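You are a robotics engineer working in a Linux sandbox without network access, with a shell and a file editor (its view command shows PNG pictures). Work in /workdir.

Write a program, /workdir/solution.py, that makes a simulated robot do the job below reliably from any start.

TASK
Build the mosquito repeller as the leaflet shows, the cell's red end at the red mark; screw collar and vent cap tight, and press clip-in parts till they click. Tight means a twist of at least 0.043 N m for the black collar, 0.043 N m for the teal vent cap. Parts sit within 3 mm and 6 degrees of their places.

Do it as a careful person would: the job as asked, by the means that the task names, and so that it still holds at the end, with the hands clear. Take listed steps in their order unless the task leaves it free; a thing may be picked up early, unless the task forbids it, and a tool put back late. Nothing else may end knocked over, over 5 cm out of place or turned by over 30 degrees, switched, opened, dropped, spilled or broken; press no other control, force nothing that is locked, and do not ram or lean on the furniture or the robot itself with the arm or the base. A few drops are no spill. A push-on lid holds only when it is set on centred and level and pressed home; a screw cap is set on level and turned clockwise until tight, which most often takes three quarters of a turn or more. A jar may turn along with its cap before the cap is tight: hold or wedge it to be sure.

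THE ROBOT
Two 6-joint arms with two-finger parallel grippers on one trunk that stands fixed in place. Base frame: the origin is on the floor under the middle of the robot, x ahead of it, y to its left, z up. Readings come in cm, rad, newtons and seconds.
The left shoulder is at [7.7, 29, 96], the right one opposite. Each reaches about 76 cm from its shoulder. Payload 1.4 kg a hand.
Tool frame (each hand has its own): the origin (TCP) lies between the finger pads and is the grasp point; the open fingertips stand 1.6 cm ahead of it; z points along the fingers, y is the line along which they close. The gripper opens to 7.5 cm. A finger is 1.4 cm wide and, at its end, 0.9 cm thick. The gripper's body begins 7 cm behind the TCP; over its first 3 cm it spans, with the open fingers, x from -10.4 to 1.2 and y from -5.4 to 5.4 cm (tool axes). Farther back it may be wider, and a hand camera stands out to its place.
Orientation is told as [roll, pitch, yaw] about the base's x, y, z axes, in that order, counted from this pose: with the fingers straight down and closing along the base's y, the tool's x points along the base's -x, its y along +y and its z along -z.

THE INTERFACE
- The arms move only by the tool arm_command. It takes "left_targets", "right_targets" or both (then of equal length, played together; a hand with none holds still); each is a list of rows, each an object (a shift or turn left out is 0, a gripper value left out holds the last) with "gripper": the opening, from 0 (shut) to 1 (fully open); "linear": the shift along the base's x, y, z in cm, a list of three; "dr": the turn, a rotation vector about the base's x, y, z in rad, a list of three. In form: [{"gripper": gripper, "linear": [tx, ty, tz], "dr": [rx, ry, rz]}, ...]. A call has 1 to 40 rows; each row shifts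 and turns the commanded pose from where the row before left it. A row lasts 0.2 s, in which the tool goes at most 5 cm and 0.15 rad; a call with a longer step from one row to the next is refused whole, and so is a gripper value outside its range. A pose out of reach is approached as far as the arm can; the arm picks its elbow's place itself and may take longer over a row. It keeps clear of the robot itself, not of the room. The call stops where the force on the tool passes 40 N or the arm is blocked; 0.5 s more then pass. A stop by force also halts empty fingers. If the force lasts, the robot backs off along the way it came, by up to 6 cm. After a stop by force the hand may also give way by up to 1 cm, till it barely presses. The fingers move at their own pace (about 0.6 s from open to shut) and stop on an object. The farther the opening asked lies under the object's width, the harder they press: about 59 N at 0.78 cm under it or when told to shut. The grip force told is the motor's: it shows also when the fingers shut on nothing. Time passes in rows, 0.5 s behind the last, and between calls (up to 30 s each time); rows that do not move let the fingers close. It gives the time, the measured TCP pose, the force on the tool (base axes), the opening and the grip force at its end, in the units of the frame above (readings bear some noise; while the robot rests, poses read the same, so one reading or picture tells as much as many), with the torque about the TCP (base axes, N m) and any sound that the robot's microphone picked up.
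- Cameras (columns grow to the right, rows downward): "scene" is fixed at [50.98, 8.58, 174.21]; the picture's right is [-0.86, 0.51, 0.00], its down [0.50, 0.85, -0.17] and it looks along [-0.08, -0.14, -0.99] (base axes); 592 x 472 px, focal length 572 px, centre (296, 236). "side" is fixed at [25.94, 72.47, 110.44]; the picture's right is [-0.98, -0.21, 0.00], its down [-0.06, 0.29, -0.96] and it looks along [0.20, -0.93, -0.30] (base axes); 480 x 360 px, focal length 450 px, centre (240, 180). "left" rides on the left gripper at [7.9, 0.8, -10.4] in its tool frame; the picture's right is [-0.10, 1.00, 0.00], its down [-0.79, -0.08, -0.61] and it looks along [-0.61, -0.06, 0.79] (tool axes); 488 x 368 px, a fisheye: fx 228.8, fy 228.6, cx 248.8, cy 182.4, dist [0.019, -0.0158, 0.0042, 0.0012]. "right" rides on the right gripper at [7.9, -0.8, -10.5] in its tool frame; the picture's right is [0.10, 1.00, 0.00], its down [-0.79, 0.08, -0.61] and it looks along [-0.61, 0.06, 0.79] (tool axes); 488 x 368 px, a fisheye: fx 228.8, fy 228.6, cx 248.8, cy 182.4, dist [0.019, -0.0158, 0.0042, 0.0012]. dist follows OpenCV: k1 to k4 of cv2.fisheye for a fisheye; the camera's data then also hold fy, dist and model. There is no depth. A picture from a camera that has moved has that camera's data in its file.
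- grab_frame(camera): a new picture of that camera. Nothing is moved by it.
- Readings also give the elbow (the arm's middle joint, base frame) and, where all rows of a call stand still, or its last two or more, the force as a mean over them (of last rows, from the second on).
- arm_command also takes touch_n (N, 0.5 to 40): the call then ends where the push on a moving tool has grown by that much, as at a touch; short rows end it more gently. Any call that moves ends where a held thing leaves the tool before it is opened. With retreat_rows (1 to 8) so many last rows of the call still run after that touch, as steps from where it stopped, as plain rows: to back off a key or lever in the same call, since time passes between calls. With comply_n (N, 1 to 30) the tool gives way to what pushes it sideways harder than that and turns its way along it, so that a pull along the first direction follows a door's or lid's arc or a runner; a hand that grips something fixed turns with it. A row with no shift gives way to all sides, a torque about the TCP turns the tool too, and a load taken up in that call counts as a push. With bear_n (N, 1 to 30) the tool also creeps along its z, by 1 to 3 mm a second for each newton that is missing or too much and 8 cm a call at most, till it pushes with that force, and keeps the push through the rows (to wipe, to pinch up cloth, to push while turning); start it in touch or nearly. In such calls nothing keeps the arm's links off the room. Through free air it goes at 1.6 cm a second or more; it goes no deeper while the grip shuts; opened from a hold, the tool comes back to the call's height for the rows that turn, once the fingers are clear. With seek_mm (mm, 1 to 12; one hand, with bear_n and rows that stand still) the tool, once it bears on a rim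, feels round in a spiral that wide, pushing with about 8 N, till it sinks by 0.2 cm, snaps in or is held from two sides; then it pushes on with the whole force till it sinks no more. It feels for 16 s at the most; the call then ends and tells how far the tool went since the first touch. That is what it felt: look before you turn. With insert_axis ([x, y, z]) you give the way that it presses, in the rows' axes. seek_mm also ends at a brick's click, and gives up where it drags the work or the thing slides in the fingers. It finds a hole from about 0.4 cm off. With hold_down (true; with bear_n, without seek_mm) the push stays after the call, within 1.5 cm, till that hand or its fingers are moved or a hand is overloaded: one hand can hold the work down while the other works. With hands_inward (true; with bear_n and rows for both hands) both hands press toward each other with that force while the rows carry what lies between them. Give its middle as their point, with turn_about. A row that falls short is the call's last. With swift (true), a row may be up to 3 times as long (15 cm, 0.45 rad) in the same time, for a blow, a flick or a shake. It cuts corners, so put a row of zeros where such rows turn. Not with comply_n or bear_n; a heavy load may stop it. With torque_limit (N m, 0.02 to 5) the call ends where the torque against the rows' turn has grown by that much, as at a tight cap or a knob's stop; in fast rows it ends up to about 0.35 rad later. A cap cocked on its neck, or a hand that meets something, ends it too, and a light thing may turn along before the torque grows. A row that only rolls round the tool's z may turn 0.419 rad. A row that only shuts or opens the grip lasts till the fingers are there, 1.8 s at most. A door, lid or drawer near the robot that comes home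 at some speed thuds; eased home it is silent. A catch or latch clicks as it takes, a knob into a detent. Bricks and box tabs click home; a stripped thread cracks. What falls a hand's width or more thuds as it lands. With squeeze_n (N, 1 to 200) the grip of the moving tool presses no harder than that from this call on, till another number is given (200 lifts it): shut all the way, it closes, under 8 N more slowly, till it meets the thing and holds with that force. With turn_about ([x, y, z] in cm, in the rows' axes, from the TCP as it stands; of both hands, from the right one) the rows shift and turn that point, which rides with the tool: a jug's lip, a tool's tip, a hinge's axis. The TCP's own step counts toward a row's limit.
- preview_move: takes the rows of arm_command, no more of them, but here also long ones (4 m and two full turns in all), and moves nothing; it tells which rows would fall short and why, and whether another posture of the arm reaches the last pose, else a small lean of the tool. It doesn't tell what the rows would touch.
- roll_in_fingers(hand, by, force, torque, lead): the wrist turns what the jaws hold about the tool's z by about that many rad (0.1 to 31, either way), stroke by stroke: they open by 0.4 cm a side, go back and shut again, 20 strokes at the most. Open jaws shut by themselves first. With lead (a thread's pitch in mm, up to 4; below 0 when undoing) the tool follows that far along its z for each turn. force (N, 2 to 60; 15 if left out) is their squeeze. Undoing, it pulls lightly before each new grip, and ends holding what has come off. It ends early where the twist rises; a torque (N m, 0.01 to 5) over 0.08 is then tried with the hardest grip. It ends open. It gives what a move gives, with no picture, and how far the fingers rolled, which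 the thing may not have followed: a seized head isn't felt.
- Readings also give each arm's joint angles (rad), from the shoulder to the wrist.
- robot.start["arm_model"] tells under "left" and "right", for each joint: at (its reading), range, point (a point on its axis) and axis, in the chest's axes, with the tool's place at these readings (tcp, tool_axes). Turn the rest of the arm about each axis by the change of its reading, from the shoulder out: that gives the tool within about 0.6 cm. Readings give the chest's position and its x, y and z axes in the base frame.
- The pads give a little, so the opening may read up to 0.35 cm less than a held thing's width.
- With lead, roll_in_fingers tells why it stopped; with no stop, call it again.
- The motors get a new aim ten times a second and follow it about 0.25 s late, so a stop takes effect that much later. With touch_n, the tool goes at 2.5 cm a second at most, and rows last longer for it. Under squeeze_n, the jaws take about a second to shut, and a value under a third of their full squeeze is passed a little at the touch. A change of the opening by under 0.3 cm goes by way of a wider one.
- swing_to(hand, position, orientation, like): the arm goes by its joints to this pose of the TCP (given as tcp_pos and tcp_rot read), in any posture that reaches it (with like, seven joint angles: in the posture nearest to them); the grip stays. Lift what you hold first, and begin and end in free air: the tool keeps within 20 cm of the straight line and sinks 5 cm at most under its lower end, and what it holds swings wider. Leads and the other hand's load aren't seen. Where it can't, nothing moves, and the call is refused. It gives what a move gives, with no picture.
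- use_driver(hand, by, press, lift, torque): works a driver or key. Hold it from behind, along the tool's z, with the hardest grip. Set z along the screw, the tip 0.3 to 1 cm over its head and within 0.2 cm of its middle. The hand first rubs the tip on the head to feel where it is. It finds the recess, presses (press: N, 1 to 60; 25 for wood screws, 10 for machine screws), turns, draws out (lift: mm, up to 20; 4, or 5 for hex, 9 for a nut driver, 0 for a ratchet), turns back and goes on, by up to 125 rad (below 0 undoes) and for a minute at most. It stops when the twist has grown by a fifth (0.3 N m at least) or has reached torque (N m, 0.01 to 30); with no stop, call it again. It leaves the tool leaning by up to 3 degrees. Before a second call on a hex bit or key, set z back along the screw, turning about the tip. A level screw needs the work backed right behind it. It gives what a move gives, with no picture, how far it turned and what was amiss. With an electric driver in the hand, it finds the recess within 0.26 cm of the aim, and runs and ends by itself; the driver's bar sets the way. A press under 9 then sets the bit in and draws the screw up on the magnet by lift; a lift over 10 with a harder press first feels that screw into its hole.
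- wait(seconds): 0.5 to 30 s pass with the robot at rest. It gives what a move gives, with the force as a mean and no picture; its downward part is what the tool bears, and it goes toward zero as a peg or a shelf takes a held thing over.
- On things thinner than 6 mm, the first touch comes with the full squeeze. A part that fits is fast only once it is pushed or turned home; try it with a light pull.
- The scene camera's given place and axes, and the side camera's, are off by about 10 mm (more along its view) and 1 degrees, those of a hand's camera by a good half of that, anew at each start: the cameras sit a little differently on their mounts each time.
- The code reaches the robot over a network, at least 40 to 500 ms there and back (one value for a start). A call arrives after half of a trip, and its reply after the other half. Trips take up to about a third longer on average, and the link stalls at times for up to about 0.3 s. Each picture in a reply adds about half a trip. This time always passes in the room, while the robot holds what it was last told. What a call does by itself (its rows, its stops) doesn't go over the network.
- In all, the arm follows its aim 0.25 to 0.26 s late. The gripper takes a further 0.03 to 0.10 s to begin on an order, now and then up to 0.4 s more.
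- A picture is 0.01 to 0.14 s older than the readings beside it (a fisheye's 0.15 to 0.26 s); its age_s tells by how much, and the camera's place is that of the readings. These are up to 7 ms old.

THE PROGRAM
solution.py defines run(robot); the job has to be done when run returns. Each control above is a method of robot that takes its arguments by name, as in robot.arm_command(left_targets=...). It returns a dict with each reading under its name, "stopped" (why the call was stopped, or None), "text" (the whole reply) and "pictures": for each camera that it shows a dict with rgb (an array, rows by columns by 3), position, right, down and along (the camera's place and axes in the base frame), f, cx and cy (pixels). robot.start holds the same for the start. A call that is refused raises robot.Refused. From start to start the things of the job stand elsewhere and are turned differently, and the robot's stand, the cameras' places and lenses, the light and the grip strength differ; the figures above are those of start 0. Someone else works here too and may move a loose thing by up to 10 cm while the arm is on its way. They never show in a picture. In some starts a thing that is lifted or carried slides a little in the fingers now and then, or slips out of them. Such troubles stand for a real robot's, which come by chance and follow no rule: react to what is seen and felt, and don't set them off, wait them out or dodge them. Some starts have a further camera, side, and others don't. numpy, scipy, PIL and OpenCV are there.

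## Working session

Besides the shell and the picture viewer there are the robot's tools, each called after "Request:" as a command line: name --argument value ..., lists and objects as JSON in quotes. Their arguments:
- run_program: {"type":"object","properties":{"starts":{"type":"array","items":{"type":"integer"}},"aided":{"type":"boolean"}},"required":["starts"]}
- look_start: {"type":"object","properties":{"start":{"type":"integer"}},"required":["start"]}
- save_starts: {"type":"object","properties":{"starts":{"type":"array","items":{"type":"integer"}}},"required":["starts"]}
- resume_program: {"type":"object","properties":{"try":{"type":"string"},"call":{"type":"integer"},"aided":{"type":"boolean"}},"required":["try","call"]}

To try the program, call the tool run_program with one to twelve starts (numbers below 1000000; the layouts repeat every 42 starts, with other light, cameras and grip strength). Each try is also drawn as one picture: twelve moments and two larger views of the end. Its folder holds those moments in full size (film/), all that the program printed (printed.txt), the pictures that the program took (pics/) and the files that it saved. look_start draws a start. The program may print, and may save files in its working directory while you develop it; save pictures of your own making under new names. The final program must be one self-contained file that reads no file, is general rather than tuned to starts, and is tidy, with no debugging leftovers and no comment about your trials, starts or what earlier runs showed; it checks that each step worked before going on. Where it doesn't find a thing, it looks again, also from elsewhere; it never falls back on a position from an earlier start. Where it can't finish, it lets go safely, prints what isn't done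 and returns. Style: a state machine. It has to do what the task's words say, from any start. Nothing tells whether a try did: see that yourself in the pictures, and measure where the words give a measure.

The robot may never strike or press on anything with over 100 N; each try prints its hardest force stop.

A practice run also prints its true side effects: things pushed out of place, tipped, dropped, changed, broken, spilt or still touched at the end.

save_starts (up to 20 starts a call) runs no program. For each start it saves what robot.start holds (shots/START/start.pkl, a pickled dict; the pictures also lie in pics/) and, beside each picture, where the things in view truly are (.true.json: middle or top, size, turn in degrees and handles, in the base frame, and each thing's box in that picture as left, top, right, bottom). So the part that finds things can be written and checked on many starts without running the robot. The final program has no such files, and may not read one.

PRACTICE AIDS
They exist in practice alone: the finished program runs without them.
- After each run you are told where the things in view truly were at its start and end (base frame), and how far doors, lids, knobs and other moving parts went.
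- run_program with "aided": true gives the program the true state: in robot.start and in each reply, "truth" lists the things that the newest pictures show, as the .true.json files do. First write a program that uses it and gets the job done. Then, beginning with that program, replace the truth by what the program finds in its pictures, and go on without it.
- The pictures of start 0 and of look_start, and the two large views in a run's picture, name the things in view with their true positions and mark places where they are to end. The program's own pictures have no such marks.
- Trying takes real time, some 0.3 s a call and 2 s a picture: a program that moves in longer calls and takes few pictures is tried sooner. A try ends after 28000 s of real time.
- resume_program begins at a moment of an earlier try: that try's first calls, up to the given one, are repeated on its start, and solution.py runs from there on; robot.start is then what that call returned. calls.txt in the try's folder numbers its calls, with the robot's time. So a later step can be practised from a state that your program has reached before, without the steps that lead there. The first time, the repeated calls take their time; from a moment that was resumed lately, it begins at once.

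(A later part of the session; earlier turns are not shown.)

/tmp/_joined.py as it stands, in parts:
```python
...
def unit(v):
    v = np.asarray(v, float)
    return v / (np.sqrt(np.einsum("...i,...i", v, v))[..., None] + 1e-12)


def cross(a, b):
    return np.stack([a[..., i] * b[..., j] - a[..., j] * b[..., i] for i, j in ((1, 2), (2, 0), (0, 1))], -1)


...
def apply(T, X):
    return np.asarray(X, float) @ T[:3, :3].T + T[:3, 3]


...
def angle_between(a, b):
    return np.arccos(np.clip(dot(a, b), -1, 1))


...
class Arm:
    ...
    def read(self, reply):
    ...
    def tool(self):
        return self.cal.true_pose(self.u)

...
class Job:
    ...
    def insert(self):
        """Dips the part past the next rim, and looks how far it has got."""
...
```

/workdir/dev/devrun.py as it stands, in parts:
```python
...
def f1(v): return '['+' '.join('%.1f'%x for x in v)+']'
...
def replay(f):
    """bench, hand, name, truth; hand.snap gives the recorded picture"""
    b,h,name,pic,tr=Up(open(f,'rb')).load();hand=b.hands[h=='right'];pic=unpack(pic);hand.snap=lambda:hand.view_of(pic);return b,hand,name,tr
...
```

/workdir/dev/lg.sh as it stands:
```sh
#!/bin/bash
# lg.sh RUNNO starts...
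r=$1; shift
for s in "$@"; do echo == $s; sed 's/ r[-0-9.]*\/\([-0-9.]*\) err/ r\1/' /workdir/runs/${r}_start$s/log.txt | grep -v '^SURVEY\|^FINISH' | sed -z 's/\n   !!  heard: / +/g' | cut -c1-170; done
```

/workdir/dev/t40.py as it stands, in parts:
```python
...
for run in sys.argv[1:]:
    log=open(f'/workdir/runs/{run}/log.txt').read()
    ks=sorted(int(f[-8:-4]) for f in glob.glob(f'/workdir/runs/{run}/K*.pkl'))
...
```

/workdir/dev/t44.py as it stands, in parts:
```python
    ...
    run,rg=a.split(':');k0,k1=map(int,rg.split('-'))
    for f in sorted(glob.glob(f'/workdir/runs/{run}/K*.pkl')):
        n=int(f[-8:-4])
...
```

```bash
cd /workdir; dev/lg.sh 038 526 | sed -n '4,14p;28,36p;66,84p' | cut -c1-120; dev/lg.sh 038 534 | sed -n '7,18p;22,27p' | cut -c1-120; dev/lg.sh 038 520 | sed -n '2,12p;20,36p' | cut -c1-250
```

```text
RELEASE #89 [-0.1 -1.6 2.6] r0.9 [0.9 -0.4 0.7] t90 2.19 -0.08 z1.3-3.9 t90 y0
  seen cell 1 0.95 rise 0.20 2.19 -0.08 z1.1-3.7 t90 y0
PICK #113 cover right stop tilt=0 5.02
PICK #138 cover left final tilt=0 1.62
PRESS #162 [-1.2 -0.5 3.9] r1.2 [-4.3 -0.6 -1.8] t1 2.07 -0.48 z2.4-4.5 t2 y-180
CAUGHT #169 [-1.1 0.2 3.8] r1.0 [-4.9 -0.6 -0.8] t0 2.07 -0.48 z2.4-4.3 t1 y-180
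PRESS #176 [-0.2 0.1 3.6] r1.0 [-4.4 -0.6 -1.1] t1 2.16 -0.44 z2.4-4.3 t1 y-180
CAUGHT #183 [-0.1 -0.0 3.0] r1.0 [-4.4 -0.7 -2.6] t1 2.16 -0.44 z2.4-4.3 t0 y-180
PRESS #192 [1.3 -0.4 4.0] r1.0 [-4.2 -0.7 -2.6] t1 2.29 -0.48 z2.4-4.5 t2 y-180
CAUGHT #199 [1.5 -0.6 4.9] r0.8 [-3.6 -0.8 0.3] t2 2.29 -0.48 z2.4-4.3 t0 y-180
CAUGHT #210 [0.1 1.1 5.8] r0.9 [-5.2 -0.9 -0.8] t1 2.16 -0.44 z2.4-4.5 t2 y-180
PRESS #315 [-0.4 0.6 4.2] r0.9 [-5.1 -1.3 -1.5] t1 2.07 -0.48 z2.4-4.3 t1 y-180
CAUGHT #322 [-0.1 0.8 3.9] r0.9 [-4.9 -0.7 -1.7] t1 2.16 -0.44 z2.4-4.3 t1 y-180
CAUGHT #330 [-0.3 3.0 6.5] r0.9 [-4.8 -0.6 -1.1] t1 2.15 -0.21 z2.6-4.6 t1 y-180
PRESS #340 [-0.3 0.3 2.4] r1.1 [-5.2 -1.4 -3.2] t2 2.07 -0.48 z2.4-4.3 t0 y-180
CAUGHT #347 [-0.1 0.5 2.2] r1.1 [-5.0 -0.7 -2.4] t2 2.16 -0.44 z2.4-4.3 t0 y-180
the cell cover does not find its way in
RECOVER #347
PUT_ASIDE #349
PICK #364 cover left final tilt=0 2.03
PUT_ASIDE #612
PICK #628 cover left final tilt=2 2.03 +snap
RELEASE #654 [0.6 -0.1 -0.4] r1.2 [0.1 -0.2 -1.0] t1 2.28 -0.03 z1.9-3.9 t1 y-180
PICK #664 lens right stop tilt=0 4.67
PICK #692 lens left final tilt=0 1.14
PRESS #719 [0.9 -1.2 4.0] r1.1 [-0.4 -0.3 -1.6] t3 5.95 1.80 z2.3-4.0 t4 y-81 +snap +pop
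RELEASE #722 [-0.3 0.2 -1.5] r1.1 [-0.5 0.1 -2.1] t2 5.86 1.98 z1.8-3.5 t3 y-83
PRESS_HOME #725 +snap
PICK #742 button left final tilt=0 1.14
PRESS #775 [-0.2 -0.3 0.7] r1.3 [-0.2 1.2 -0.2] t1 5.82 -2.00 z1.9-3.6 t1 y-174 +snap
RELEASE #778 [-0.4 0.5 -0.2] r1.3 [-0.5 0.4 -0.1] t1 5.82 -2.00 z1.8-3.5 t2 y-173
PICK #788 refill left final tilt=20 4.01
CAUGHT #825 [-0.2 -0.0 10.4] r0.7 [-0.5 0.1 -0.7] t0 -3.58 -0.09 z3.0-8.6 t2 y179
CAUGHT #835 [0.7 0.2 11.7] r0.6 [-0.9 0.6 -0.5] t1 -3.44 -0.13 z3.1-8.7 t2 y-180
CAUGHT #845 [-0.2 -1.1 12.3] r0.7 [-1.5 0.1 -0.9] t1 -3.57 -0.31 z3.2-8.7 t2 y-180
CAUGHT #855 [0.6 -2.0 11.6] r0.8 [-1.5 0.7 -1.6] t0 -3.44 -0.35 z3.2-8.7 t2 y-180
CAUGHT #865 [0.4 -3.1 11.5] r0.8 [-0.8 0.9 -1.7] t0 -3.44 -0.35 z3.2-8.7 t2 y-180
RELEASE #887 [-0.2 1.2 -0.2] r0.8 [-1.8 -0.1 -1.4] t1 -3.58 -0.09 z2.0-7.5 t2 y-180
  seen refill 1 0.95 rise -0.04 -3.54 0.05 z2.0-7.4 t0 y-180
  seen cell 1 1.22 rise -0.18 2.30 -0.10 z1.1-3.7 t90 y0
PICK #126 cover right stop tilt=0 3.99
PICK #160 cover left final tilt=0 0.62
CAUGHT #189 [-0.2 -1.0 4.7] r1.1 [-2.8 -1.2 -1.9] t1 2.10 -0.40 z2.4-4.6 t2 y-180
PRESS #197 [-0.1 -1.1 4.2] r1.1 [-2.8 -1.2 -2.4] t1 2.10 -0.40 z2.4-4.6 t2 y-180
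CAUGHT #204 [-0.1 -0.7 3.0] r1.1 [-3.3 -1.2 -1.6] t1 2.10 -0.40 z2.4-4.3 t0 y-180
PRESS #212 [-0.4 -0.8 3.2] r1.1 [-3.2 -0.9 -1.4] t0 2.10 -0.40 z2.4-4.3 t0 y-180
CAUGHT #219 [-0.4 -1.0 2.9] r1.1 [-3.0 -1.0 -1.7] t1 2.10 -0.40 z2.4-4.3 t0 y-180
PRESS #227 [-0.2 -2.8 3.7] r1.1 [-1.0 -1.1 -0.9] t1 2.10 -0.40 z2.4-4.3 t0 y-180
CAUGHT #234 [-0.2 -3.6 4.0] r1.3 [-0.2 -1.1 -0.6] t1 2.10 -0.40 z2.4-4.3 t0 y-180
PRESS #246 [0.5 -0.5 2.9] r1.2 [-3.6 -0.9 -2.6] t1 2.20 -0.40 z2.4-4.3 t0 y-180
CAUGHT #253 [0.6 -1.0 2.8] r1.2 [-3.1 -1.0 -1.7] t1 2.20 -0.40 z2.4-4.3 t0 y-180
PRESS #301 [0.0 -0.1 3.2] r1.1 [-4.0 -0.4 -2.3] t1 2.20 -0.40 z2.4-4.4 t1 y-180
CAUGHT #308 [0.1 -0.4 2.8] r1.1 [-3.7 -0.4 -1.8] t1 2.20 -0.40 z2.4-4.3 t1 y-180
CAUGHT #315 [-0.6 -3.4 4.1] r1.3 [-0.3 -0.7 -1.5] t1 2.10 -0.40 z2.4-4.3 t0 y-180
CAUGHT #330 [0.8 -3.5 4.7] r1.3 [-1.1 -1.1 -0.9] t2 2.20 -0.50 z2.4-4.4 t1 y-180
CAUGHT #343 [0.7 -3.5 4.5] r1.3 [-1.1 -1.0 -1.1] t2 2.20 -0.50 z2.4-4.4 t1 y-180
CAUGHT #355 [-0.1 -3.5 4.3] r1.3 [-1.1 -0.2 -1.2] t2 2.20 -0.50 z2.4-4.4 t1 y-180
PICK #33 cell right stop tilt=0 5.84
PICK #63 cell left final tilt=0 2.34
CAUGHT #94 [0.3 -0.6 6.2] r0.8 [0.1 0.3 2.3] t90 2.30 -0.06 z1.1-4.5 t98 y11
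CAUGHT #104 [-0.8 -1.1 6.1] r0.9 [0.6 0.4 4.2] t89 2.20 -0.06 z1.1-4.2 t94 y6
CAUGHT #113 [-0.5 -1.4 6.8] r0.7 [1.0 0.1 5.0] t89 2.20 -0.06 z1.1-4.1 t94 y6
CAUGHT #123 [-0.7 -1.8 6.1] r0.9 [1.3 0.3 5.3] t88 2.20 -0.06 z1.1-3.9 t92 y3
CAUGHT #133 [-0.7 -2.4 6.9] r0.9 [2.0 0.4 6.1] t88 2.20 -0.06 z1.1-3.9 t92 y3
CAUGHT #142 [-0.9 -2.3 7.0] r0.8 [1.8 -0.5 6.2] t88 2.10 -0.06 z1.1-3.9 t92 y3
CAUGHT #151 [-0.9 -2.1 7.1] r0.8 [1.6 -0.5 6.3] t88 2.10 -0.06 z1.1-3.9 t92 y3
CAUGHT #161 [-0.9 -2.4 7.0] r0.9 [1.9 -0.4 6.1] t88 2.10 -0.06 z1.1-3.9 t92 y3
CAUGHT #171 [-0.9 -2.4 7.1] r0.9 [1.9 0.6 6.2] t88 2.20 -0.06 z1.1-3.9 t92 y3
RECOVER #231
PUT_ASIDE #233
PICK #248 cell left final tilt=9 4.74
CAUGHT #275 [-0.4 4.5 8.7] r0.8 [1.1 0.9 1.9] t91 2.29 0.54 z1.5-4.7 t83 y-16
RELEASE #288 [-0.5 -0.9 2.6] r1.0 [1.5 0.1 1.8] t90 2.20 0.04 z1.2-3.9 t88 y-6
  seen cell 1 1.07 rise 0.27 2.30 0.04 z1.2-3.6 t90 y0
  seen cell 2 1.18 rise -0.08 2.30 0.04 z1.2-3.6 t90 y0
PICK #306 cover right stop tilt=0 5.26
PICK #329 cover left final tilt=0 0.62
PRESS #353 [0.1 -0.4 1.0] r1.2 [-0.2 -0.5 -0.6] t0 2.20 -0.06 z2.0-4.0 t1 y0 +snap
RELEASE #355 [0.4 0.1 -0.5] r1.2 [0.3 -0.9 -1.1] t0 2.20 0.04 z1.9-3.8 t0 y0
PICK #365 lens right final tilt=0 2.10
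   !! stopped in row 11 (right hand): the force on the tool passed its limit at 40 N (the readings are from after the stop) right hand out of reach, approached as far as 
the right arm did not get through: stopped in row 11 (right hand): the force on the tool passed its limit at 40 N (the readings are from after the stop); the commanded po
RECOVER #384
   !! stopped in row 27 (right hand): the arm was blocked (forearm on something outside)
the right arm did not get through: stopped in row 27 (right hand): the arm was blocked (forearm on something outside); the commanded pose is now the measured one
```

```bash
cd /workdir; dev/lg.sh 038 516 | sed -n '2,34p' | cut -c1-220; cat dev/rp.py; cat dev/sheet.py
```

```text
PICK #33 cell right final tilt=20 5.66
RELEASE #64 [0.2 0.1 3.7] r0.6 [-0.2 0.5 -1.2] t89 2.32 -0.02 z1.8-4.0 t89 y0
  seen cell 1 0.96 rise -0.09 2.32 -0.02 z1.4-3.5 t90 y0
PICK #75 cover right final tilt=20 5.12
CAUGHT #100 [0.2 -0.6 12.7] r0.8 [-9.5 0.8 -1.0] t0 2.34 -1.02 z3.2-5.2 t1 y0
CAUGHT #117 [0.3 3.1 5.4] r0.4 [-16.0 1.0 -7.3] t2 2.38 -1.32 z3.1-5.2 t2 y0
CAUGHT #134 [4.4 1.1 2.9] r0.6 [-17.5 1.3 -5.8] t2 2.82 -1.67 z2.3-5.1 t6 y0
PRESS #150 [4.0 9.0 -11.2] r0.8 [-21.3 0.8 -22.1] t30 2.73 -1.68 z2.3-5.2 t6 y-1
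   !! stopped in row 6 (right hand): the arm was blocked
the right arm did not get through: stopped in row 6 (right hand): the arm was blocked; the commanded pose is now the measured one
RECOVER #155
the cell cover sits badly in the fingers
PUT_ASIDE #160
PICK #182 cover right final tilt=20 5.11
PRESS #207 [0.7 -0.5 3.9] r1.1 [-0.4 0.4 -0.8] t2 2.33 -0.12 z2.4-4.3 t1 y0
   !! stopped in row 6 (right hand): the arm was blocked
the right arm did not get through: stopped in row 6 (right hand): the arm was blocked; the commanded pose is now the measured one
RECOVER #212
PRESS #228 [1.0 0.6 3.7] r1.0 [-0.5 0.9 -1.9] t1 2.42 -0.01 z2.4-4.3 t1 y0
   !! stopped in row 6 (right hand): the arm was blocked
the right arm did not get through: stopped in row 6 (right hand): the arm was blocked; the commanded pose is now the measured one
RECOVER #233
PRESS #250 [-0.6 0.5 0.3] r1.0 [-0.5 0.3 -2.4] t1 2.22 -0.03 z2.0-4.1 t1 y0 +snap
RELEASE #252 [-1.5 -0.9 -1.7] r1.0 [0.8 1.4 -2.4] t1 2.22 -0.03 z1.9-3.9 t0 y0
PICK #262 lens right final tilt=10 1.95
CAUGHT #286 [-2.2 1.4 8.2] r0.6 [-0.6 -0.4 -1.5] t1 5.69 2.11 z2.8-4.4 t2 y-10
PRESS #295 [0.3 1.0 2.3] r0.6 [-2.4 -0.3 -3.5] t0 6.09 2.06 z2.4-4.0 t3 y-10
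   !! stopped in row 1 (right hand): the arm was blocked (hand on something outside)
the right arm did not get through: stopped in row 1 (right hand): the arm was blocked (hand on something outside); the commanded pose is now the measured one
RECOVER #301
   !! stopped in row 7 (right hand): the force on the tool passed its limit at 40 N (the readings are from after the stop)
the right arm did not get through: stopped in row 7 (right hand): the force on the tool passed its limit at 40 N (the readings are from after the stop); the commanded pos
RECOVER #312
"""rp.py RUN hand a-b c-d : compact replies"""
import re,sys
run,h=sys.argv[1:3];rs=[range(int(a),int(b)+1) for a,b in (x.split('-') for x in sys.argv[3:])]
for l in open(f'/workdir/runs/{run}/replies.txt'):
    p=l.strip().split(' | ');n=int(p[0])
    if any(n in r for r in rs):
        print(n,p[1][:5],p[2][:70] if p[1] not in('swing_to','wait','grab_frame') and p[2]!='{}' else '',*[x.replace(h+'_','').strip()[:130] for x in p[3:] if x.startswith(h+'_') and not re.search('rot|grasp',x) or not re.match('left|right|clock|stopped: None',x)])
"""sheet.py 018_start36:12,14h 018_start1:5 -> v/a.png"""
import sys,glob,cv2,numpy as np
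ims=[]
for arg in sys.argv[1:]:
  r,ns=arg.split(':');run=glob.glob('/workdir/runs/'+r+'*' if '_' not in r else '/workdir/runs/'+r)[0];fs=sorted(glob.glob(f'{run}/L*_*.png'))
  for n in ns.split(','):
    half=n.endswith('h');n=int(n.rstrip('h'));f=min(fs,key=lambda f:abs(int(f.split('/L')[-1][:4])-n));im=cv2.imread(f);cv2.putText(im,f.split('/L')[-1][:-4],(3,14),0,.5,(0,255,255),1);ims+=[im[:,:240]]+([] if half else [im[:,240:]])
c=min(len(ims),4);ims+=[ims[0]*0]*(-len(ims)%c)
cv2.imwrite('/workdir/v/a.png',cv2.vconcat([cv2.hconcat(ims[k:k+c]) for k in range(0,len(ims),c)]))
```

```bash
cd /workdir; python3 dev/sheet.py 038_start526:150,160,169,654 038_start534:180,197
```

```text
(no output)
```

View /workdir/v/a.png

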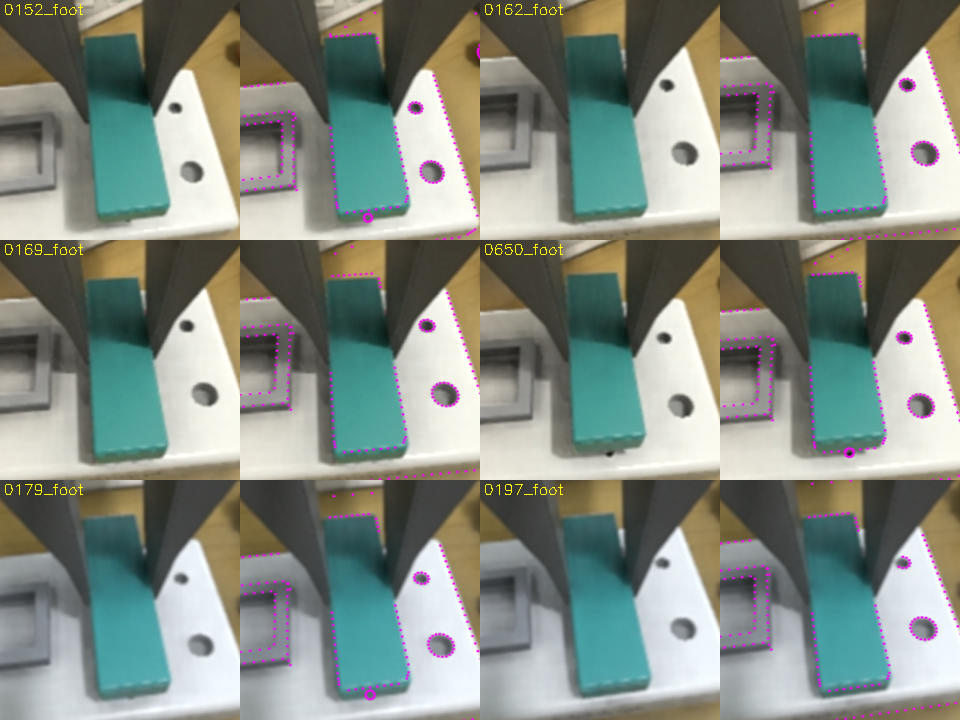

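```bash
cd /workdir; python3 dev/sheet.py 038_start504:218,226,234,241 038_start505:505,516 038_start526:925,960
```

```text
(no output)
```

View /workdir/v/a.png

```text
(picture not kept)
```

```bash
cd /workdir; dev/lg.sh 038 526 | grep -A12 'PICK #898' | cut -c1-120; dev/lg.sh 038 516 | grep -A9 'PICK #6[0-9][0-9] collar' | tail -8| cut -c1-120;  dev/lg.sh 038 532 | grep -A10 'PICK #664' | cut -c1-120; dev/lg.sh 038 532 | grep -A6 'PICK #2[0-9][0-9] lens left' | head -8 | cut -c1-120
```

```text
PICK #898 holder left final tilt=0 1.39
CAUGHT #927 [0.1 1.1 5.3] r1.1 [-0.6 0.3 -0.8] t1 -3.53 -0.18 z7.4-8.8 t1 y112
CAUGHT #933 [-0.6 1.1 5.6] r1.1 [-0.1 0.7 -0.6] t1 -3.44 -0.13 z7.4-8.8 t2 y112
CAUGHT #939 [-0.3 0.5 5.5] r1.1 [-0.7 0.7 -0.6] t1 -3.44 -0.13 z7.4-8.8 t1 y112
CAUGHT #949 [-1.3 2.0 5.9] r1.1 [0.1 0.5 -0.2] t1 -3.39 -0.22 z7.4-8.8 t2 y112
CAUGHT #959 [-1.1 1.7 5.6] r1.1 [-0.3 0.6 -0.5] t1 -3.39 -0.22 z7.4-8.8 t2 y112
CAUGHT #976 [-0.2 1.0 5.8] r1.1 [-0.3 0.9 -0.2] t1 -3.44 -0.13 z7.4-8.9 t2 y113
CAUGHT #986 [-1.4 1.1 5.6] r1.1 [-0.6 0.9 -0.5] t1 -3.31 -0.17 z7.3-8.8 t3 y113
CAUGHT #996 [-1.2 1.8 5.5] r1.1 [-1.0 0.3 -0.6] t1 -3.35 -0.31 z7.3-8.8 t3 y113
CAUGHT #1006 [-1.1 1.7 5.7] r1.1 [-0.1 0.4 -0.4] t1 -3.39 -0.22 z7.3-8.9 t3 y114
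CAUGHT #1023 [-3.8 0.8 5.4] r1.0 [-0.8 0.8 -0.6] t1 -3.08 -0.17 z7.4-8.8 t2 y114
CAUGHT #1036 [-1.2 0.7 5.4] r1.1 [-0.9 0.8 -0.6] t1 -3.31 -0.17 z7.3-8.8 t2 y114
CAUGHT #1046 [-2.5 0.6 5.6] r1.1 [-0.5 0.6 -0.4] t1 -3.22 -0.13 z7.4-8.9 t3 y115
CAUGHT #690 [1.6 4.1 19.1] r0.9 [-1.4 0.4 -1.5] t2 -3.46 0.28 z8.3-10.6 t1 y27
CAUGHT #700 [0.1 3.5 18.2] r0.9 [-1.8 0.2 -2.4] t1 -3.65 0.16 z8.2-10.5 t1 y27
CAUGHT #710 [2.1 5.5 20.2] r0.8 [-1.7 0.1 -1.4] t2 -3.47 0.38 z8.4-10.7 t2 y27
CAUGHT #731 [-0.0 -1.1 17.3] r0.8 [-2.3 0.4 -2.4] t1 -3.68 -0.35 z8.1-10.5 t3 y27
CAUGHT #738 [-0.2 -0.4 17.3] r0.8 [-1.9 0.4 -2.4] t1 -3.70 -0.25 z8.1-10.5 t3 y27
CAUGHT #744 [0.4 -0.6 17.5] r0.8 [-1.8 -0.2 -2.2] t1 -3.70 -0.25 z8.1-10.5 t3 y27
CAUGHT #751 [-0.3 -0.2 17.4] r0.8 [-2.1 0.5 -2.3] t1 -3.70 -0.25 z8.1-10.5 t3 y27
CAUGHT #759 [0.2 0.0 17.5] r0.8 [-2.4 0.2 -2.2] t2 -3.70 -0.25 z8.1-10.5 t3 y27
PICK #664 wick right final tilt=50 20.63
CAUGHT #699 [-1.5 4.8 58.5] r0.9 [-5.5 0.3 -0.3] t2 -3.63 0.32 z8.2-16.7 t2 y122
CAUGHT #708 [-0.3 2.8 65.4] r1.0 [-2.5 -0.2 -0.4] t2 -3.67 0.23 z8.9-17.4 t2 y121
CAUGHT #720 [0.1 -0.2 60.2] r0.8 [-7.6 -0.1 -4.6] t1 -3.77 0.95 z8.8-17.4 t1 y121
CAUGHT #729 [-3.1 1.3 60.4] r0.9 [-6.5 -0.1 -4.4] t1 -3.45 0.68 z8.8-17.3 t1 y122
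CAUGHT #737 [-1.3 0.2 60.5] r0.9 [-5.9 0.2 -4.3] t2 -3.63 0.77 z8.8-17.3 t1 y122
CAUGHT #746 [-0.5 2.4 60.4] r0.9 [-6.2 -0.5 -4.4] t1 -3.63 0.55 z8.8-17.3 t0 y121
CAUGHT #753 [-0.9 -1.4 60.5] r0.8 [-6.2 0.4 -4.3] t1 -3.68 0.90 z8.8-17.3 t0 y122
CAUGHT #762 [-0.4 1.7 60.3] r0.8 [-6.1 0.4 -4.5] t1 -3.72 0.59 z8.8-17.3 t0 y122
CAUGHT #771 [0.2 -2.7 60.1] r0.9 [-6.2 -0.2 -4.6] t1 -3.72 1.04 z8.8-17.3 t0 y122
CAUGHT #780 [0.8 -0.3 60.1] r0.8 [-5.8 -0.1 -4.7] t1 -3.76 0.72 z8.8-17.3 t1 y122
PICK #233 lens left final tilt=0 1.14
PRESS #263 [2.5 0.9 4.5] r0.7 [0.3 0.1 -1.4] t4 6.01 2.10 z2.3-4.0 t3 y20
CAUGHT #270 [6.9 1.7 17.8] r0.5 [3.1 0.0 3.2] t126 5.61 1.97 z1.7-3.8 t26 y25
the lamp lens sits badly in the fingers
PUT_ASIDE #270
PICK #286 lens left final tilt=0 1.14 +snap
RELEASE #311 [0.5 0.3 -0.4] r0.6 [1.4 -0.2 -0.3] t2 5.74 2.01 z1.8-3.4 t2 y83
PICK #322 button left final tilt=20 5.47
```

```bash
cd /workdir; grep -n -i "seek" src_v023/*.py | cut -c1-200; grep -l "seek_mm" runs/*/replies.txt | tr '\n' ' '; echo; grep -h "seek_mm" runs/*/replies.txt | wc -l; grep -h "seek_mm" runs/0[12]*/replies.txt | awk -F' \\| ' '{s=$3; for(i=4;i<=NF;i++) if($i !~ /^(left|right)_|^clock/) s=s" | "$i; print s}' | cut -c1-330 | tail -22
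```

```text
src_v023/b_arm.py:282:    def seek(self, force):
src_v023/b_arm.py:284:                     bear_n=force, seek_mm=6, insert_axis=[0, 0, -1])
src_v023/k_job.py:248:                hand.seek(8)
runs/014_start30/replies.txt runs/016_start30/replies.txt runs/017_start30/replies.txt runs/019_start1/replies.txt runs/019_start36/replies.txt runs/020_start20/replies.txt runs/020_start36/replies.txt runs/021_start20/replies.txt runs/021_start36/replies.txt runs/023_start1/replies.txt runs/023_start19/replies.txt runs/023_start25/replies.txt runs/023_start3/replies.txt runs/023_start36/replies.txt runs/023_start9/replies.txt 
56
{'bear_n': 8, 'seek_mm': 6, 'insert_axis': [0, 0, -1]} | left joints allow a turn about the tool's z of: [2.618, -1.571] | the left tool went since the first touch: [-0.03, -0.02, -0.11]
{'bear_n': 8, 'seek_mm': 6, 'insert_axis': [0, 0, -1]} | left joints allow a turn about the tool's z of: [2.618, -1.396] | the left tool went since the first touch: [0.01, -0.03, -0.02]
{'bear_n': 8, 'seek_mm': 6, 'insert_axis': [0, 0, -1]} | left joints allow a turn about the tool's z of: [2.618, -1.396] | the left tool went since the first touch: [0.01, -0.02, -0.01]
{'bear_n': 8, 'seek_mm': 6, 'insert_axis': [0, 0, -1]} | left joints allow a turn about the tool's z of: [2.443, -1.745] | the left tool went since the first touch: [0.04, 0.11, -0.02]
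{'bear_n': 8, 'seek_mm': 6, 'insert_axis': [0, 0, -1]} | left joints allow a turn about the tool's z of: [2.443, -1.745] | the left tool went since the first touch: [-0.01, 0.1, -0.05]
{'bear_n': 8, 'seek_mm': 6, 'insert_axis': [0, 0, -1]} | left joints allow a turn about the tool's z of: [2.443, -1.745] | the left tool went since the first touch: [-0.06, 0.09, -0.08]
{'bear_n': 8, 'seek_mm': 6, 'insert_axis': [0, 0, -1]} | left joints allow a turn about the tool's z of: [2.618, -1.571] | the left tool went since the first touch: [0.0, -0.02, -0.06] | stops so far: 1, the hardest at 44 N
{'bear_n': 8, 'seek_mm': 6, 'insert_axis': [0, 0, -1]} | left joints allow a turn about the tool's z of: [2.618, -1.396] | the left tool went since the first touch: [0.0, -0.04, -0.05] | stops so far: 1, the hardest at 44 N
{'bear_n': 8, 'seek_mm': 6, 'insert_axis': [0, 0, -1]} | left joints allow a turn about the tool's z of: [2.618, -1.571] | the left tool went since the first touch: [0.01, -0.03, -0.05] | stops so far: 1, the hardest at 44 N
{'bear_n': 8, 'seek_mm': 6, 'insert_axis': [0, 0, -1]} | left joints allow a turn about the tool's z of: [2.793, -1.396] | the left tool went since the first touch: [0.18, 0.06, -0.02] | stops so far: 1, the hardest at 44 N
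{'bear_n': 8, 'seek_mm': 6, 'insert_axis': [0, 0, -1]} | left joints allow a turn about the tool's z of: [2.618, -1.571] | the left tool went since the first touch: [-0.01, -0.07, -0.09] | stops so far: 1, the hardest at 44 N
{'bear_n': 8, 'seek_mm': 6, 'insert_axis': [0, 0, -1]} | left joints allow a turn about the tool's z of: [2.618, -1.571] | the left tool went since the first touch: [0.0, -0.03, -0.04] | stops so far: 1, the hardest at 44 N
{'bear_n': 8, 'seek_mm': 6, 'insert_axis': [0, 0, -1]} | left joints allow a turn about the tool's z of: [2.269, -1.92] | the left tool went since the first touch: [-0.02, 0.03, -0.08] | heard: snap | stopped in row 2 (left hand): it sank and bears again, or is held from two sides; the commanded pose is now the measured one
{'bear_n': 8, 'seek_mm': 6, 'insert_axis': [0, 0, -1]} | left joints allow a turn about the tool's z of: [2.269, -1.92] | the left tool went since the first touch: [0.18, -0.07, -0.53] | heard: snap | stopped in row 2 (left hand): it sank and bears again, or is held from two sides; the commanded pose is now the measured one
{'bear_n': 8, 'seek_mm': 6, 'insert_axis': [0, 0, -1]} | left joints allow a turn about the tool's z of: [0.873, -3.316] | the left tool went since the first touch: [0.04, 0.16, -0.02]
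{'bear_n': 8, 'seek_mm': 6, 'insert_axis': [0, 0, -1]} | left joints allow a turn about the tool's z of: [0.873, -3.316] | the left tool went since the first touch: [-0.15, 0.22, 0.01]
{'bear_n': 8, 'seek_mm': 6, 'insert_axis': [0, 0, -1]} | left joints allow a turn about the tool's z of: [0.873, -3.316] | the left tool went since the first touch: [0.06, 0.36, 0.05]
{'bear_n': 8, 'seek_mm': 6, 'insert_axis': [0, 0, -1]} | left joints allow a turn about the tool's z of: [3.142, -1.047] | the left tool went since the first touch: [-0.08, 0.07, -0.43] | stops so far: 2, the hardest at 40 N
{'bear_n': 8, 'seek_mm': 6, 'insert_axis': [0, 0, -1]} | left joints allow a turn about the tool's z of: [2.269, -1.92] | the left tool went since the first touch: [-0.11, 0.26, -0.56] | heard: snap | stopped in row 2 (left hand): it sank and bears again, or is held from two sides; the commanded pose is now the measured one
{'bear_n': 8, 'seek_mm': 6, 'insert_axis': [0, 0, -1]} | left joints allow a turn about the tool's z of: [2.269, -2.094] | the left tool went since the first touch: [0.67, 0.26, -0.27]
{'bear_n': 8, 'seek_mm': 6, 'insert_axis': [0, 0, -1]} | left joints allow a turn about the tool's z of: [2.967, -1.222] | the left tool went since the first touch: [0.07, 0.01, -0.11] | stopped in row 2 (left hand): it sank and bears again, or is held from two sides; the commanded pose is now the measured one
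{'bear_n': 8, 'seek_mm': 6, 'insert_axis': [0, 0, -1]} | left joints allow a turn about the tool's z of: [2.967, -1.222] | the left tool went since the first touch: [0.02, 0.09, -0.2]
```

```bash
cd /workdir; python3 dev/rp.py 038_start520 right 378-386 | cut -c1-600; python3 dev/rp.py 038_start516 right 150-155 293-302 | cut -c1-420; ls runs/038_start520/film | head -20
```

```text
378 wait  tcp_pos: [45.27, 5.14, 81.66] ft_force: [3.5, 1.6, -0.6] mean force: [1.88, 1.31, 0.29] ft_torque: [-0.01, 0.07, 0.0] gripper_width: 1.12
379 grab_  taken
380 arm_c  tcp_pos: [45.21, 5.15, 80.98] ft_force: [0.8, -0.9, -1.0] ft_torque: [-0.01, -0.04, 0.08] gripper_width: 1.12
381 wait  tcp_pos: [45.22, 5.14, 80.98] ft_force: [-1.3, 0.2, -0.1] mean force: [-1.36, -1.16, -1.1] ft_torque: [-0.02, -0.03, 0.06] gripper_width: 1.12
382 grab_  taken
383 arm_c  tcp_pos: [41.16, 7.39, 78.99] ft_force: [-1.5, -2.3, 1.8] ft_torque: [0.08, 0.02, 0.1] gripper_width: 1.11 heard: pop stops so far: 1, the hardest at 40 N stopped in row 11 (right hand): the force on the tool passed its limit at 40 N (the readings are from after the stop); the command
384 swing  tcp_pos: [41.29, 7.33, 79.15] ft_force: [0.4, 0.4, 0.9] ft_torque: [0.0, 0.02, 0.01] gripper_width: 1.11 stops so far: 1, the hardest at 40 N
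385 arm_c  tcp_pos: [41.28, 7.33, 79.15] ft_force: [-0.9, -1.0, -0.1] mean force: [-0.17, -1.01, 0.6] ft_torque: [0.1, 0.04, -0.01] gripper_width: 1.11 stops so far: 1, the hardest at 40 N
386 arm_c  tcp_pos: [41.34, 7.2, 81.68] ft_force: [0.2, -3.1, -1.5] ft_torque: [0.04, 0.03, 0.0] gripper_width: 1.11 stops so far: 1, the hardest at 40 N
150 grab_  taken
151 arm_c  tcp_pos: [38.6, 10.14, 81.01] ft_force: [1.1, 4.4, 11.6] mean force: [1.06, 2.54, 11.11] ft_torque: [-0.05, -0.15, -0.06] gripper_width: 2.6
152 arm_c  tcp_pos: [38.39, 10.1, 80.79] ft_force: [0.3, 0.4, 17.2] mean force: [-0.03, 1.19, 17.66] ft_torque: [-0.06, -0.17, -0.15] gripper_width: 2.6
153 arm_c  tcp_pos: [38.06, 10.02, 80.35] ft_force: [-0.8, -0.7, 24.7] mean force: [-0.92, -0.03, 23.79] ft_torque: [0.07, -0.37, -0.22] gripper_width: 2.6
154 arm_c  tcp_pos: [38.41, 10.36, 80.8] ft_force: [1.1, 1.5, 6.1] mean force: [0.71, 2.42, 28.5] ft_torque: [0.04, -0.07, -0.15] gripper_width: 2.61 stops so far: 1 stopped in row 6 (right hand): the arm was blocked; the commanded pose is now the measured one
155 swing  tcp_pos: [38.58, 10.36, 80.95] ft_force: [1.6, 1.3, 2.7] ft_torque: [0.0, -0.06, -0.08] gripper_width: 2.61 stops so far: 1
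293 arm_c  tcp_pos: [42.11, 6.35, 80.57] ft_force: [5.8, 6.4, 0.2] ft_torque: [-0.06, 0.02, -0.01] gripper_width: 1.13 stops so far: 3
294 wait  tcp_pos: [42.11, 6.35, 80.55] ft_force: [6.2, 6.2, 0.8] mean force: [6.31, 6.13, 0.29] ft_torque: [-0.04, 0.04, -0.01] gripper_width: 1.13 stops so far: 3
295 grab_  taken
296 arm_c  tcp_pos: [41.98, 6.33, 80.21] ft_force: [-5.9, -4.4, 9.2] mean force: [-5.68, -4.74, 9.09] ft_torque: [-0.01, -0.01, 0.01] gripper_width: 1.13 stops so far: 3
297 arm_c  tcp_pos: [41.89, 6.35, 79.84] ft_force: [0.9, 0.8, 14.3] mean force: [1.31, 2.85, 15.74] ft_torque: [-0.09, 0.05, -0.04] gripper_width: 1.13 stops so far: 3
298 arm_c  tcp_pos: [41.66, 6.4, 79.46] ft_force: [-0.8, -0.4, 23.5] mean force: [0.0, 1.38, 23.46] ft_torque: [-0.1, 0.04, -0.01] gripper_width: 1.13 stops so far: 3
299 arm_c  tcp_pos: [41.46, 6.57, 78.5] ft_force: [2.0, 3.8, 29.3] mean force: [2.24, 2.95, 28.27] ft_torque: [-0.15, 0.13, 0.01] gripper_width: 1.14 stops so far: 3
300 arm_c  tcp_pos: [41.9, 6.76, 79.48] ft_force: [-1.4, -0.7, 5.0] ft_torque: [-0.07, -0.06, 0.0] gripper_width: 1.14 stops so far: 4 stopped in row 1 (right hand): the arm was blocked (hand on something outside); the commanded pose is now the measured one
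301 swing  tcp_pos: [42.0, 6.78, 79.63] ft_force: [1.1, 1.6, 0.8] ft_torque: [-0.08, -0.03, 0.01] gripper_width: 1.14 stops so far: 4
302 arm_c  tcp_pos: [42.01, 6.79, 79.64] ft_force: [1.2, 0.4, 0.5] mean force: [0.85, 1.1, 0.58] ft_torque: [-0.03, -0.02, -0.02] gripper_width: 1.14 stops so far: 4
00_0s.png
01_26s.png
02_81s.png
03_108s.png
04_155s.png
05_195s.png
06_276s.png
07_346s.png
08_485s.png
09_600s.png
10_783s.png
11_832s.png
```

```bash
cd /workdir; grep '^383 ' runs/038_start520/replies.txt | cut -c1-1500; tail -3 runs/038_start520/nudges.txt; awk '$1>=376 && $1<=384' runs/038_start520/nudges.txt; ls runs/038_start520/ck03[5-9]*; cd dev; cat smoke.py; grep -n '^38[0-4]' ../runs/038_start520/calls.txt | cut -c1-300
```

```text
383 | arm_command | {} | clock: 747.0 | left_tcp_pos: [28.85, 44.1, 96.54] | left_tcp_rot: [0.004, -0.002, 0.552] | left_ft_force: [0.4, 0.4, 0.2] | left_ft_torque: [-0.02, 0.02, -0.01] | left_gripper_width: 3.8 | left_grasp_force: 0.1 | right_tcp_pos: [41.16, 7.39, 78.99] | right_tcp_rot: [0.691, -0.986, -1.202] | right_ft_force: [-1.5, -2.3, 1.8] | right_ft_torque: [0.08, 0.02, 0.1] | right_gripper_width: 1.11 | right_grasp_force: 29.5 | right hand out of reach, approached as far as the arm can: row 10 (row 10: the arm would meet the robot's body; short by 2.2 cm and 0.14 rad) | right joints allow a turn about the tool's z of: [0.175, -4.014] | heard: pop | stops so far: 1, the hardest at 40 N | stopped in row 11 (right hand): the force on the tool passed its limit at 40 N (the readings are from after the stop); the commanded pose is now the measured one
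372 r 1 0.0 14.0 0.0 -18.2 -3.9 1.4 -1.5 9.0 -0.7 -20.7 -1.8 1.6 0.9 1.0 1.0 -1.0 -1.0 -0.9
373 r 1 0.0 5.3 0.0 3.4 -1.2 1.0 1.0 1.5 0.4 6.5 0.0 -1.3 0.5 1.0 0.7 -1.0 -1.0 -0.6
374 r 1 0.0 3.6 0.0 -1.9 -1.8 1.3 0.8 1.1 -0.2 -3.8 -0.6 -0.6 0.7 1.0 0.9 1.0 -1.0 -0.9
runs/038_start520/ck0353.pkl
runs/038_start520/ck0355.pkl
runs/038_start520/ck0358.pkl
runs/038_start520/ck0365.pkl
runs/038_start520/ck0376.pkl
runs/038_start520/ck0379.pkl
runs/038_start520/ck0384.pkl
runs/038_start520/ck0386.pkl
runs/038_start520/ck0388.pkl
runs/038_start520/ck0390.pkl
runs/038_start520/ck0392.pkl
runs/038_start520/ck0394.pkl
runs/038_start520/ck0397.pkl
runs/038_start520/ck0399.pkl
"""runs states from a checkpoint on an ideal fake robot with a frozen picture: smoke.py RUN ckN state[,state..] [name]"""
import sys,os;sys.path.insert(0,'/workdir/dev')
from devrun import *
import devrun as D
class Ideal:
    Refused=KeyboardInterrupt
    def __init__(s,pic): s.pic=pic;s.start={};s.say=''
    def rep(s):
        r={'stopped':None,'text':s.say,'clock':0}
        for h in s.hands:
            T=s.T[h.name];u=h.chain.solve(T)[0];rd=np.zeros(7);rd[Chain.REAL]=u*h.chain.sign+Chain.ZERO
            r.update({h.name+'_joint angles':rd,h.name+'_tcp_pos':T[:3,3],h.name+'_tcp_rot':Rotation.from_matrix(T[:3,:3]@DOWN).as_euler('xyz'),h.name+'_gripper_width':s.w[h.name],h.name+'_ft_torque':[0,0,.2]})
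        return r
    def arm_command(s,**a):
        for h in s.hands:
            for row in a.get(h.name+'_targets',[]):
                s.T[h.name]=nudged(s.T[h.name],np.r_[row['linear'],row['dr']])
                if 'gripper' in row: s.w[h.name]=row['gripper']*7.5 or s.job.leg.width-.05
        return s.rep()
    def wait(s,**a): return s.rep()
    swing_to=wait
    def grab_frame(s,camera): return {**s.rep(),'pictures':{camera:s.pic}}
def load(run,n):
    os.makedirs('/tmp/smoke',exist_ok=True);os.chdir('/tmp/smoke');d=f'/workdir/runs/{run}/'
    k=max(f for f in glob.glob(d+'K*.pkl') if int(f[-8:-4])<=n);D.ROB=None;pic=unpack(Up(open(k,'rb')).load()[3])
    r=Ideal(pic);job,state=begin(r,d+f'ck{n:04d}.pkl');D.LOG=sys.stdout;r.job=job;r.hands=job.bench.hands
    r.T={h.name:h.commanded for h in r.hands};r.w={h.name:h.width for h in r.hands};return job,state,r
if __name__=='__main__':
    for st in sys.argv[3].split(','):
        job,state,r=load(sys.argv[1],int(sys.argv[2]))
        if len(sys.argv)>4: exec(sys.argv[4])
        n=[0]
        def until(j,s): n[0]+=1;return n[0]>int(os.environ.get('N',4))
        drive(job,getattr(job,st),until)
380:380 741.8 s arm_command
381:381 742.9 s wait
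382:382 743.0 s grab_frame
383:383 747.0 s arm_command
384:384 747.9 s swing_to
```

```bash
cd /workdir/dev; cat > t45.py <<'E'
"""pick benchmark: errors (mm; along hand x, y, z) of the last look before the grip, of 'taken', and of the first looks in hand"""
import sys;sys.path.insert(0,'/workdir/dev')
from devrun import *
import devrun as D
from multiprocessing import Pool
look_=D._look
def err(b,h,W,name,tr):
    ref=min((r for r in('foot','pad') if r in b.things and r in tr),key=lambda r:norm(b.things[r].middle-W[:3,3]))
    if name not in tr: return np.full(3,np.nan)
    e=apply(W,SHAPES[name].middle)-b.things[ref].middle-tr[name]['centre']+tr[ref]['centre'];x=unit(h.tool[:3,0]*[1,1,0])
    return 10*np.array([e@x,e@np.cross(x,EZ),e[2]])
def picks(run):
    ks=sorted(glob.glob(f'/workdir/runs/{run}/K*.pkl'));num=lambda f:int(f[-8:-4]);out=[]
    lines=open(f'/workdir/runs/{run}/log.txt').read().splitlines()
    for i,l in enumerate(lines):
        if l.startswith('PICK'):
            w=l.split();n=int(w[1][1:]);end=next((int(m.split()[1][1:]) for m in lines[i+1:] if m.startswith(('PICK','CAUGHT','PRESS','RELEASE','SCREW','RECOVER'))),9999)
            out.append((run,n,w[2],w[4],[k for k in ks if n<num(k)<=end][:5]))
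    return out
def one(p):
    run,n,name,kind,ks=p;o=dict(run=run,n=n,name=name,kind=kind,pre=[],held=[]);last=None
    for k in ks:
        b,h,nm,tr=replay(k)
        try:
            if h.held:
                if last is not None: h.taken,h.touch,h.held=last
                else: t0=h.taken
                look_(b,h,nm);last=h.taken,h.touch,h.held
                if not o['held']: o['taken']=err(b,h,h.tool@t0,name,tr)
                o['held'].append((int(k[-8:-4]),err(b,h,h.tool@h.held.T,name,tr),h.held.rating,np.degrees(angle_between(h.held.T[:3,2],t0[:3,2]))))
            elif last is None and nm==name:
                look_(b,h,nm);o['pre'].append((int(k[-8:-4]),err(b,h,b.things[name].T,name,tr),b.things[name].rating))
            else: break
        except Trouble: break
    return o
if __name__=='__main__':
    tag=sys.argv[1];names=sys.argv[2].split(',') if sys.argv[2]!='all' else STEPS
    runs=[os.path.basename(d) for a in sys.argv[3:] for d in sorted(glob.glob(f'/workdir/runs/{a}*'))]
    ps=[p for r in runs for p in picks(r) if p[2] in names]
    with Pool(2) as pool: R=pool.map(one,ps,4)
    pickle.dump(R,open(f'/tmp/{tag}.pkl','wb'))
    for name in names:
        rs=[r for r in R if r['name']==name];fin=[r for r in rs if r['held'] and r['kind']=='final']
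        if not fin: continue
        med=lambda v:f1(np.nanmedian(v,0))+'+-'+f1(np.nanpercentile(np.abs(v-np.nanmedian(v,0)),80,0))
        print(name,len(rs),'pre',med(np.array([r['pre'][-1][1] for r in rs if r['pre']])),'taken',med(np.array([r['taken'] for r in fin])),'held',med(np.array([r['held'][-1][1] for r in fin])))
        for r in rs:
            if r['pre'] and norm(r['pre'][-1][1][:2])>2.5 or r['held'] and r['kind']=='final' and (norm(r['held'][-1][1][:2])>2.2 or r['held'][-1][3]>12):
                print('   ',r['run'][:3]+r['run'][9:],r['n'],r['kind'][0],*[f'#{n}{f1(e)}{q:.1f}' for n,e,q in r['pre'][-1:]],'|',f1(r['taken']) if r['held'] else '',*[f'#{n}{f1(e)}{q:.1f}/{t:.0f}' for n,e,q,t in r['held'][-1:]])
E
export OMP_NUM_THREADS=1; time python3 t45.py base all 038
```

```text
cell 25 pre [-0.2 -0.4 0.2]+-[1.1 0.6 0.2] taken [-0.5 -0.0 -0.1]+-[1.1 0.7 1.0] held [-0.1 -0.1 -0.4]+-[1.1 0.9 1.6]
    038521 82 f #88[1.8 -2.0 0.3]0.9 | [-0.9 -0.1 0.5] #106[0.4 -0.3 -0.2]1.0/1
cover 27 pre [-0.2 -0.2 0.7]+-[1.8 1.3 0.3] taken [-0.2 0.2 0.0]+-[2.8 0.7 1.6] held [-0.5 0.0 -0.6]+-[2.8 0.7 1.1]
    038505 151 f #158[-2.5 0.5 0.7]1.0 | [-3.2 0.5 -0.2] #181[-2.9 0.3 -2.1]1.1/1
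    038516 75 f #81[-7.8 -0.8 0.4]0.9 | [-9.3 0.4 0.0] #100[-9.5 0.8 -1.0]0.8/0
    038524 111 s #117[-5.0 0.1 0.7]1.0 | [-4.1 0.5 -0.8] #127[-2.7 0.7 -1.0]1.0/2
    038526 138 f #145[-3.3 -0.7 0.6]0.9 | [-4.4 -0.4 -0.9] #162[-4.3 -0.6 -1.8]1.2/2
    038526 364 f #371[-2.5 0.4 0.7]1.0 | [-4.7 -0.6 -1.8] #393[-3.4 -0.7 -2.1]1.2/1
    038532 168 f #174[-1.2 -2.7 0.8]1.1 | [-0.2 0.8 0.8] #191[0.4 0.2 0.4]1.3/1
    038534 160 f #166[-0.6 -1.0 0.8]1.0 | [-1.4 -0.4 2.7] #179[-3.8 -0.4 -2.3]1.1/1
lens 24 pre [0.1 -0.5 0.0]+-[1.4 0.9 0.2] taken [-0.2 0.1 -0.9]+-[1.3 0.7 0.8] held [-0.5 -0.2 -1.0]+-[0.8 0.5 1.5]
    038504 208 f #215[-4.5 -1.4 0.0]0.2 | [-6.3 1.0 -1.0] #234[-6.1 -0.3 -9.9]1.2/4
    038520 365 f #371[0.2 -1.4 -0.1]1.1 | [-0.2 -0.1 -1.7] #382[-1.6 -0.0 3.0]0.9/171
button 15 pre [-0.2 -0.0 0.1]+-[0.8 0.9 0.3] taken [-0.9 0.1 -1.8]+-[1.7 0.6 1.2] held [-0.5 0.0 -1.5]+-[0.9 0.7 1.0]
    038504 463 f #469[-1.2 0.1 -0.3]0.9 | [-2.0 0.7 -0.7] #492[-2.3 1.3 -1.4]1.0/4
refill 15 pre [-0.2 0.1 0.1]+-[0.9 0.6 0.4] taken [-0.3 0.1 -0.3]+-[0.9 0.7 0.9] held [-0.1 0.2 -0.3]+-[0.6 0.6 0.8]
holder 14 pre [-0.1 0.2 -0.3]+-[1.1 0.8 0.4] taken [0.0 0.4 -0.4]+-[1.2 0.5 1.0] held [-0.3 0.3 -0.6]+-[1.0 0.6 0.9]
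    038505 635 f #641[1.5 3.0 -0.7]0.5 | [-1.9 0.3 -2.3] #664[-1.4 0.3 -2.3]1.0/1
    038521 352 f #358[0.9 -3.0 -0.1]1.0 | [-0.2 0.5 -0.5] #377[0.0 0.8 -1.0]0.9/4
collar 18 pre [-0.0 -0.2 0.3]+-[0.7 0.8 0.3] taken [-0.3 0.3 -0.6]+-[1.4 0.4 1.1] held [-0.2 0.3 -0.5]+-[0.6 0.6 0.9]
wick 22 pre [0.3 0.1 0.5]+-[3.5 0.6 0.7] taken [-0.0 -0.1 -0.3]+-[3.9 1.0 0.8] held [-0.2 -0.3 -0.8]+-[3.1 0.9 1.7]
    038504 862 f #869[-3.9 0.0 0.5]0.9 | [-3.0 0.7 0.2] #888[-3.3 0.4 0.2]1.1/0
    038504 1249 s #1256[-2.5 0.7 -0.2]0.9 | [-2.5 0.3 -1.0] #1267[-2.7 0.5 -0.9]0.9/0
    038514 642 f #648[1.1 0.2 0.4]1.2 | [4.1 -0.1 -0.3] #669[3.4 -0.8 0.9]0.8/0
    038516 977 f #981[457.5 185.2 24.0]0.3 | 
    038532 664 f #670[-4.9 -0.3 0.5]1.1 | [-6.7 0.2 -0.4] #690[-3.8 0.4 -0.6]0.9/1
    038532 976 s #983[-2.9 -0.0 -1.7]1.0 | [-0.7 0.7 -3.1] #994[0.7 0.6 -1.4]1.1/0
    038533 690 s #697[-2.9 0.6 1.0]0.8 | 
    038533 779 f #785[-3.3 -2.1 -0.6]-0.0 | [0.1 1.0 -2.5] #804[-0.8 1.2 -1.7]1.3/0
    038537 647 f #653[-4.0 -0.6 0.6]1.1 | [-4.9 -0.6 0.0] #672[-3.3 -0.3 -0.3]1.1/0
shell 20 pre [-0.4 -0.0 0.1]+-[0.7 0.6 0.7] taken [0.3 0.3 0.5]+-[1.0 0.8 2.9] held [0.3 -0.1 0.0]+-[1.7 0.4 1.1]
    038514 1274 f #1280[-0.6 -0.8 -0.3]1.1 | [0.3 -0.4 1.7] #1299[2.7 0.0 -1.3]1.0/0
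    038524 926 f #933[0.3 0.5 0.1]1.1 | [2.3 -0.1 1.4] #954[3.6 0.0 0.1]1.0/0
    038524 1175 f #1181[-1.8 0.6 -0.7]1.2 | [1.4 0.4 1.8] #1200[2.6 -0.2 -0.1]1.0/0
ring 7 pre [-0.2 -0.0 0.2]+-[0.3 0.5 0.1] taken [0.3 -0.1 -1.3]+-[0.3 0.1 0.5] held [0.5 -0.2 -0.2]+-[0.3 0.5 0.7]
cap 5 pre [-0.2 -0.4 0.1]+-[0.6 0.7 0.6] taken [0.2 0.2 -0.9]+-[0.6 0.6 0.5] held [-0.7 0.2 -1.3]+-[0.6 0.4 0.7]
real	4m43.877s
user	9m1.074s
sys	0m6.933s
```

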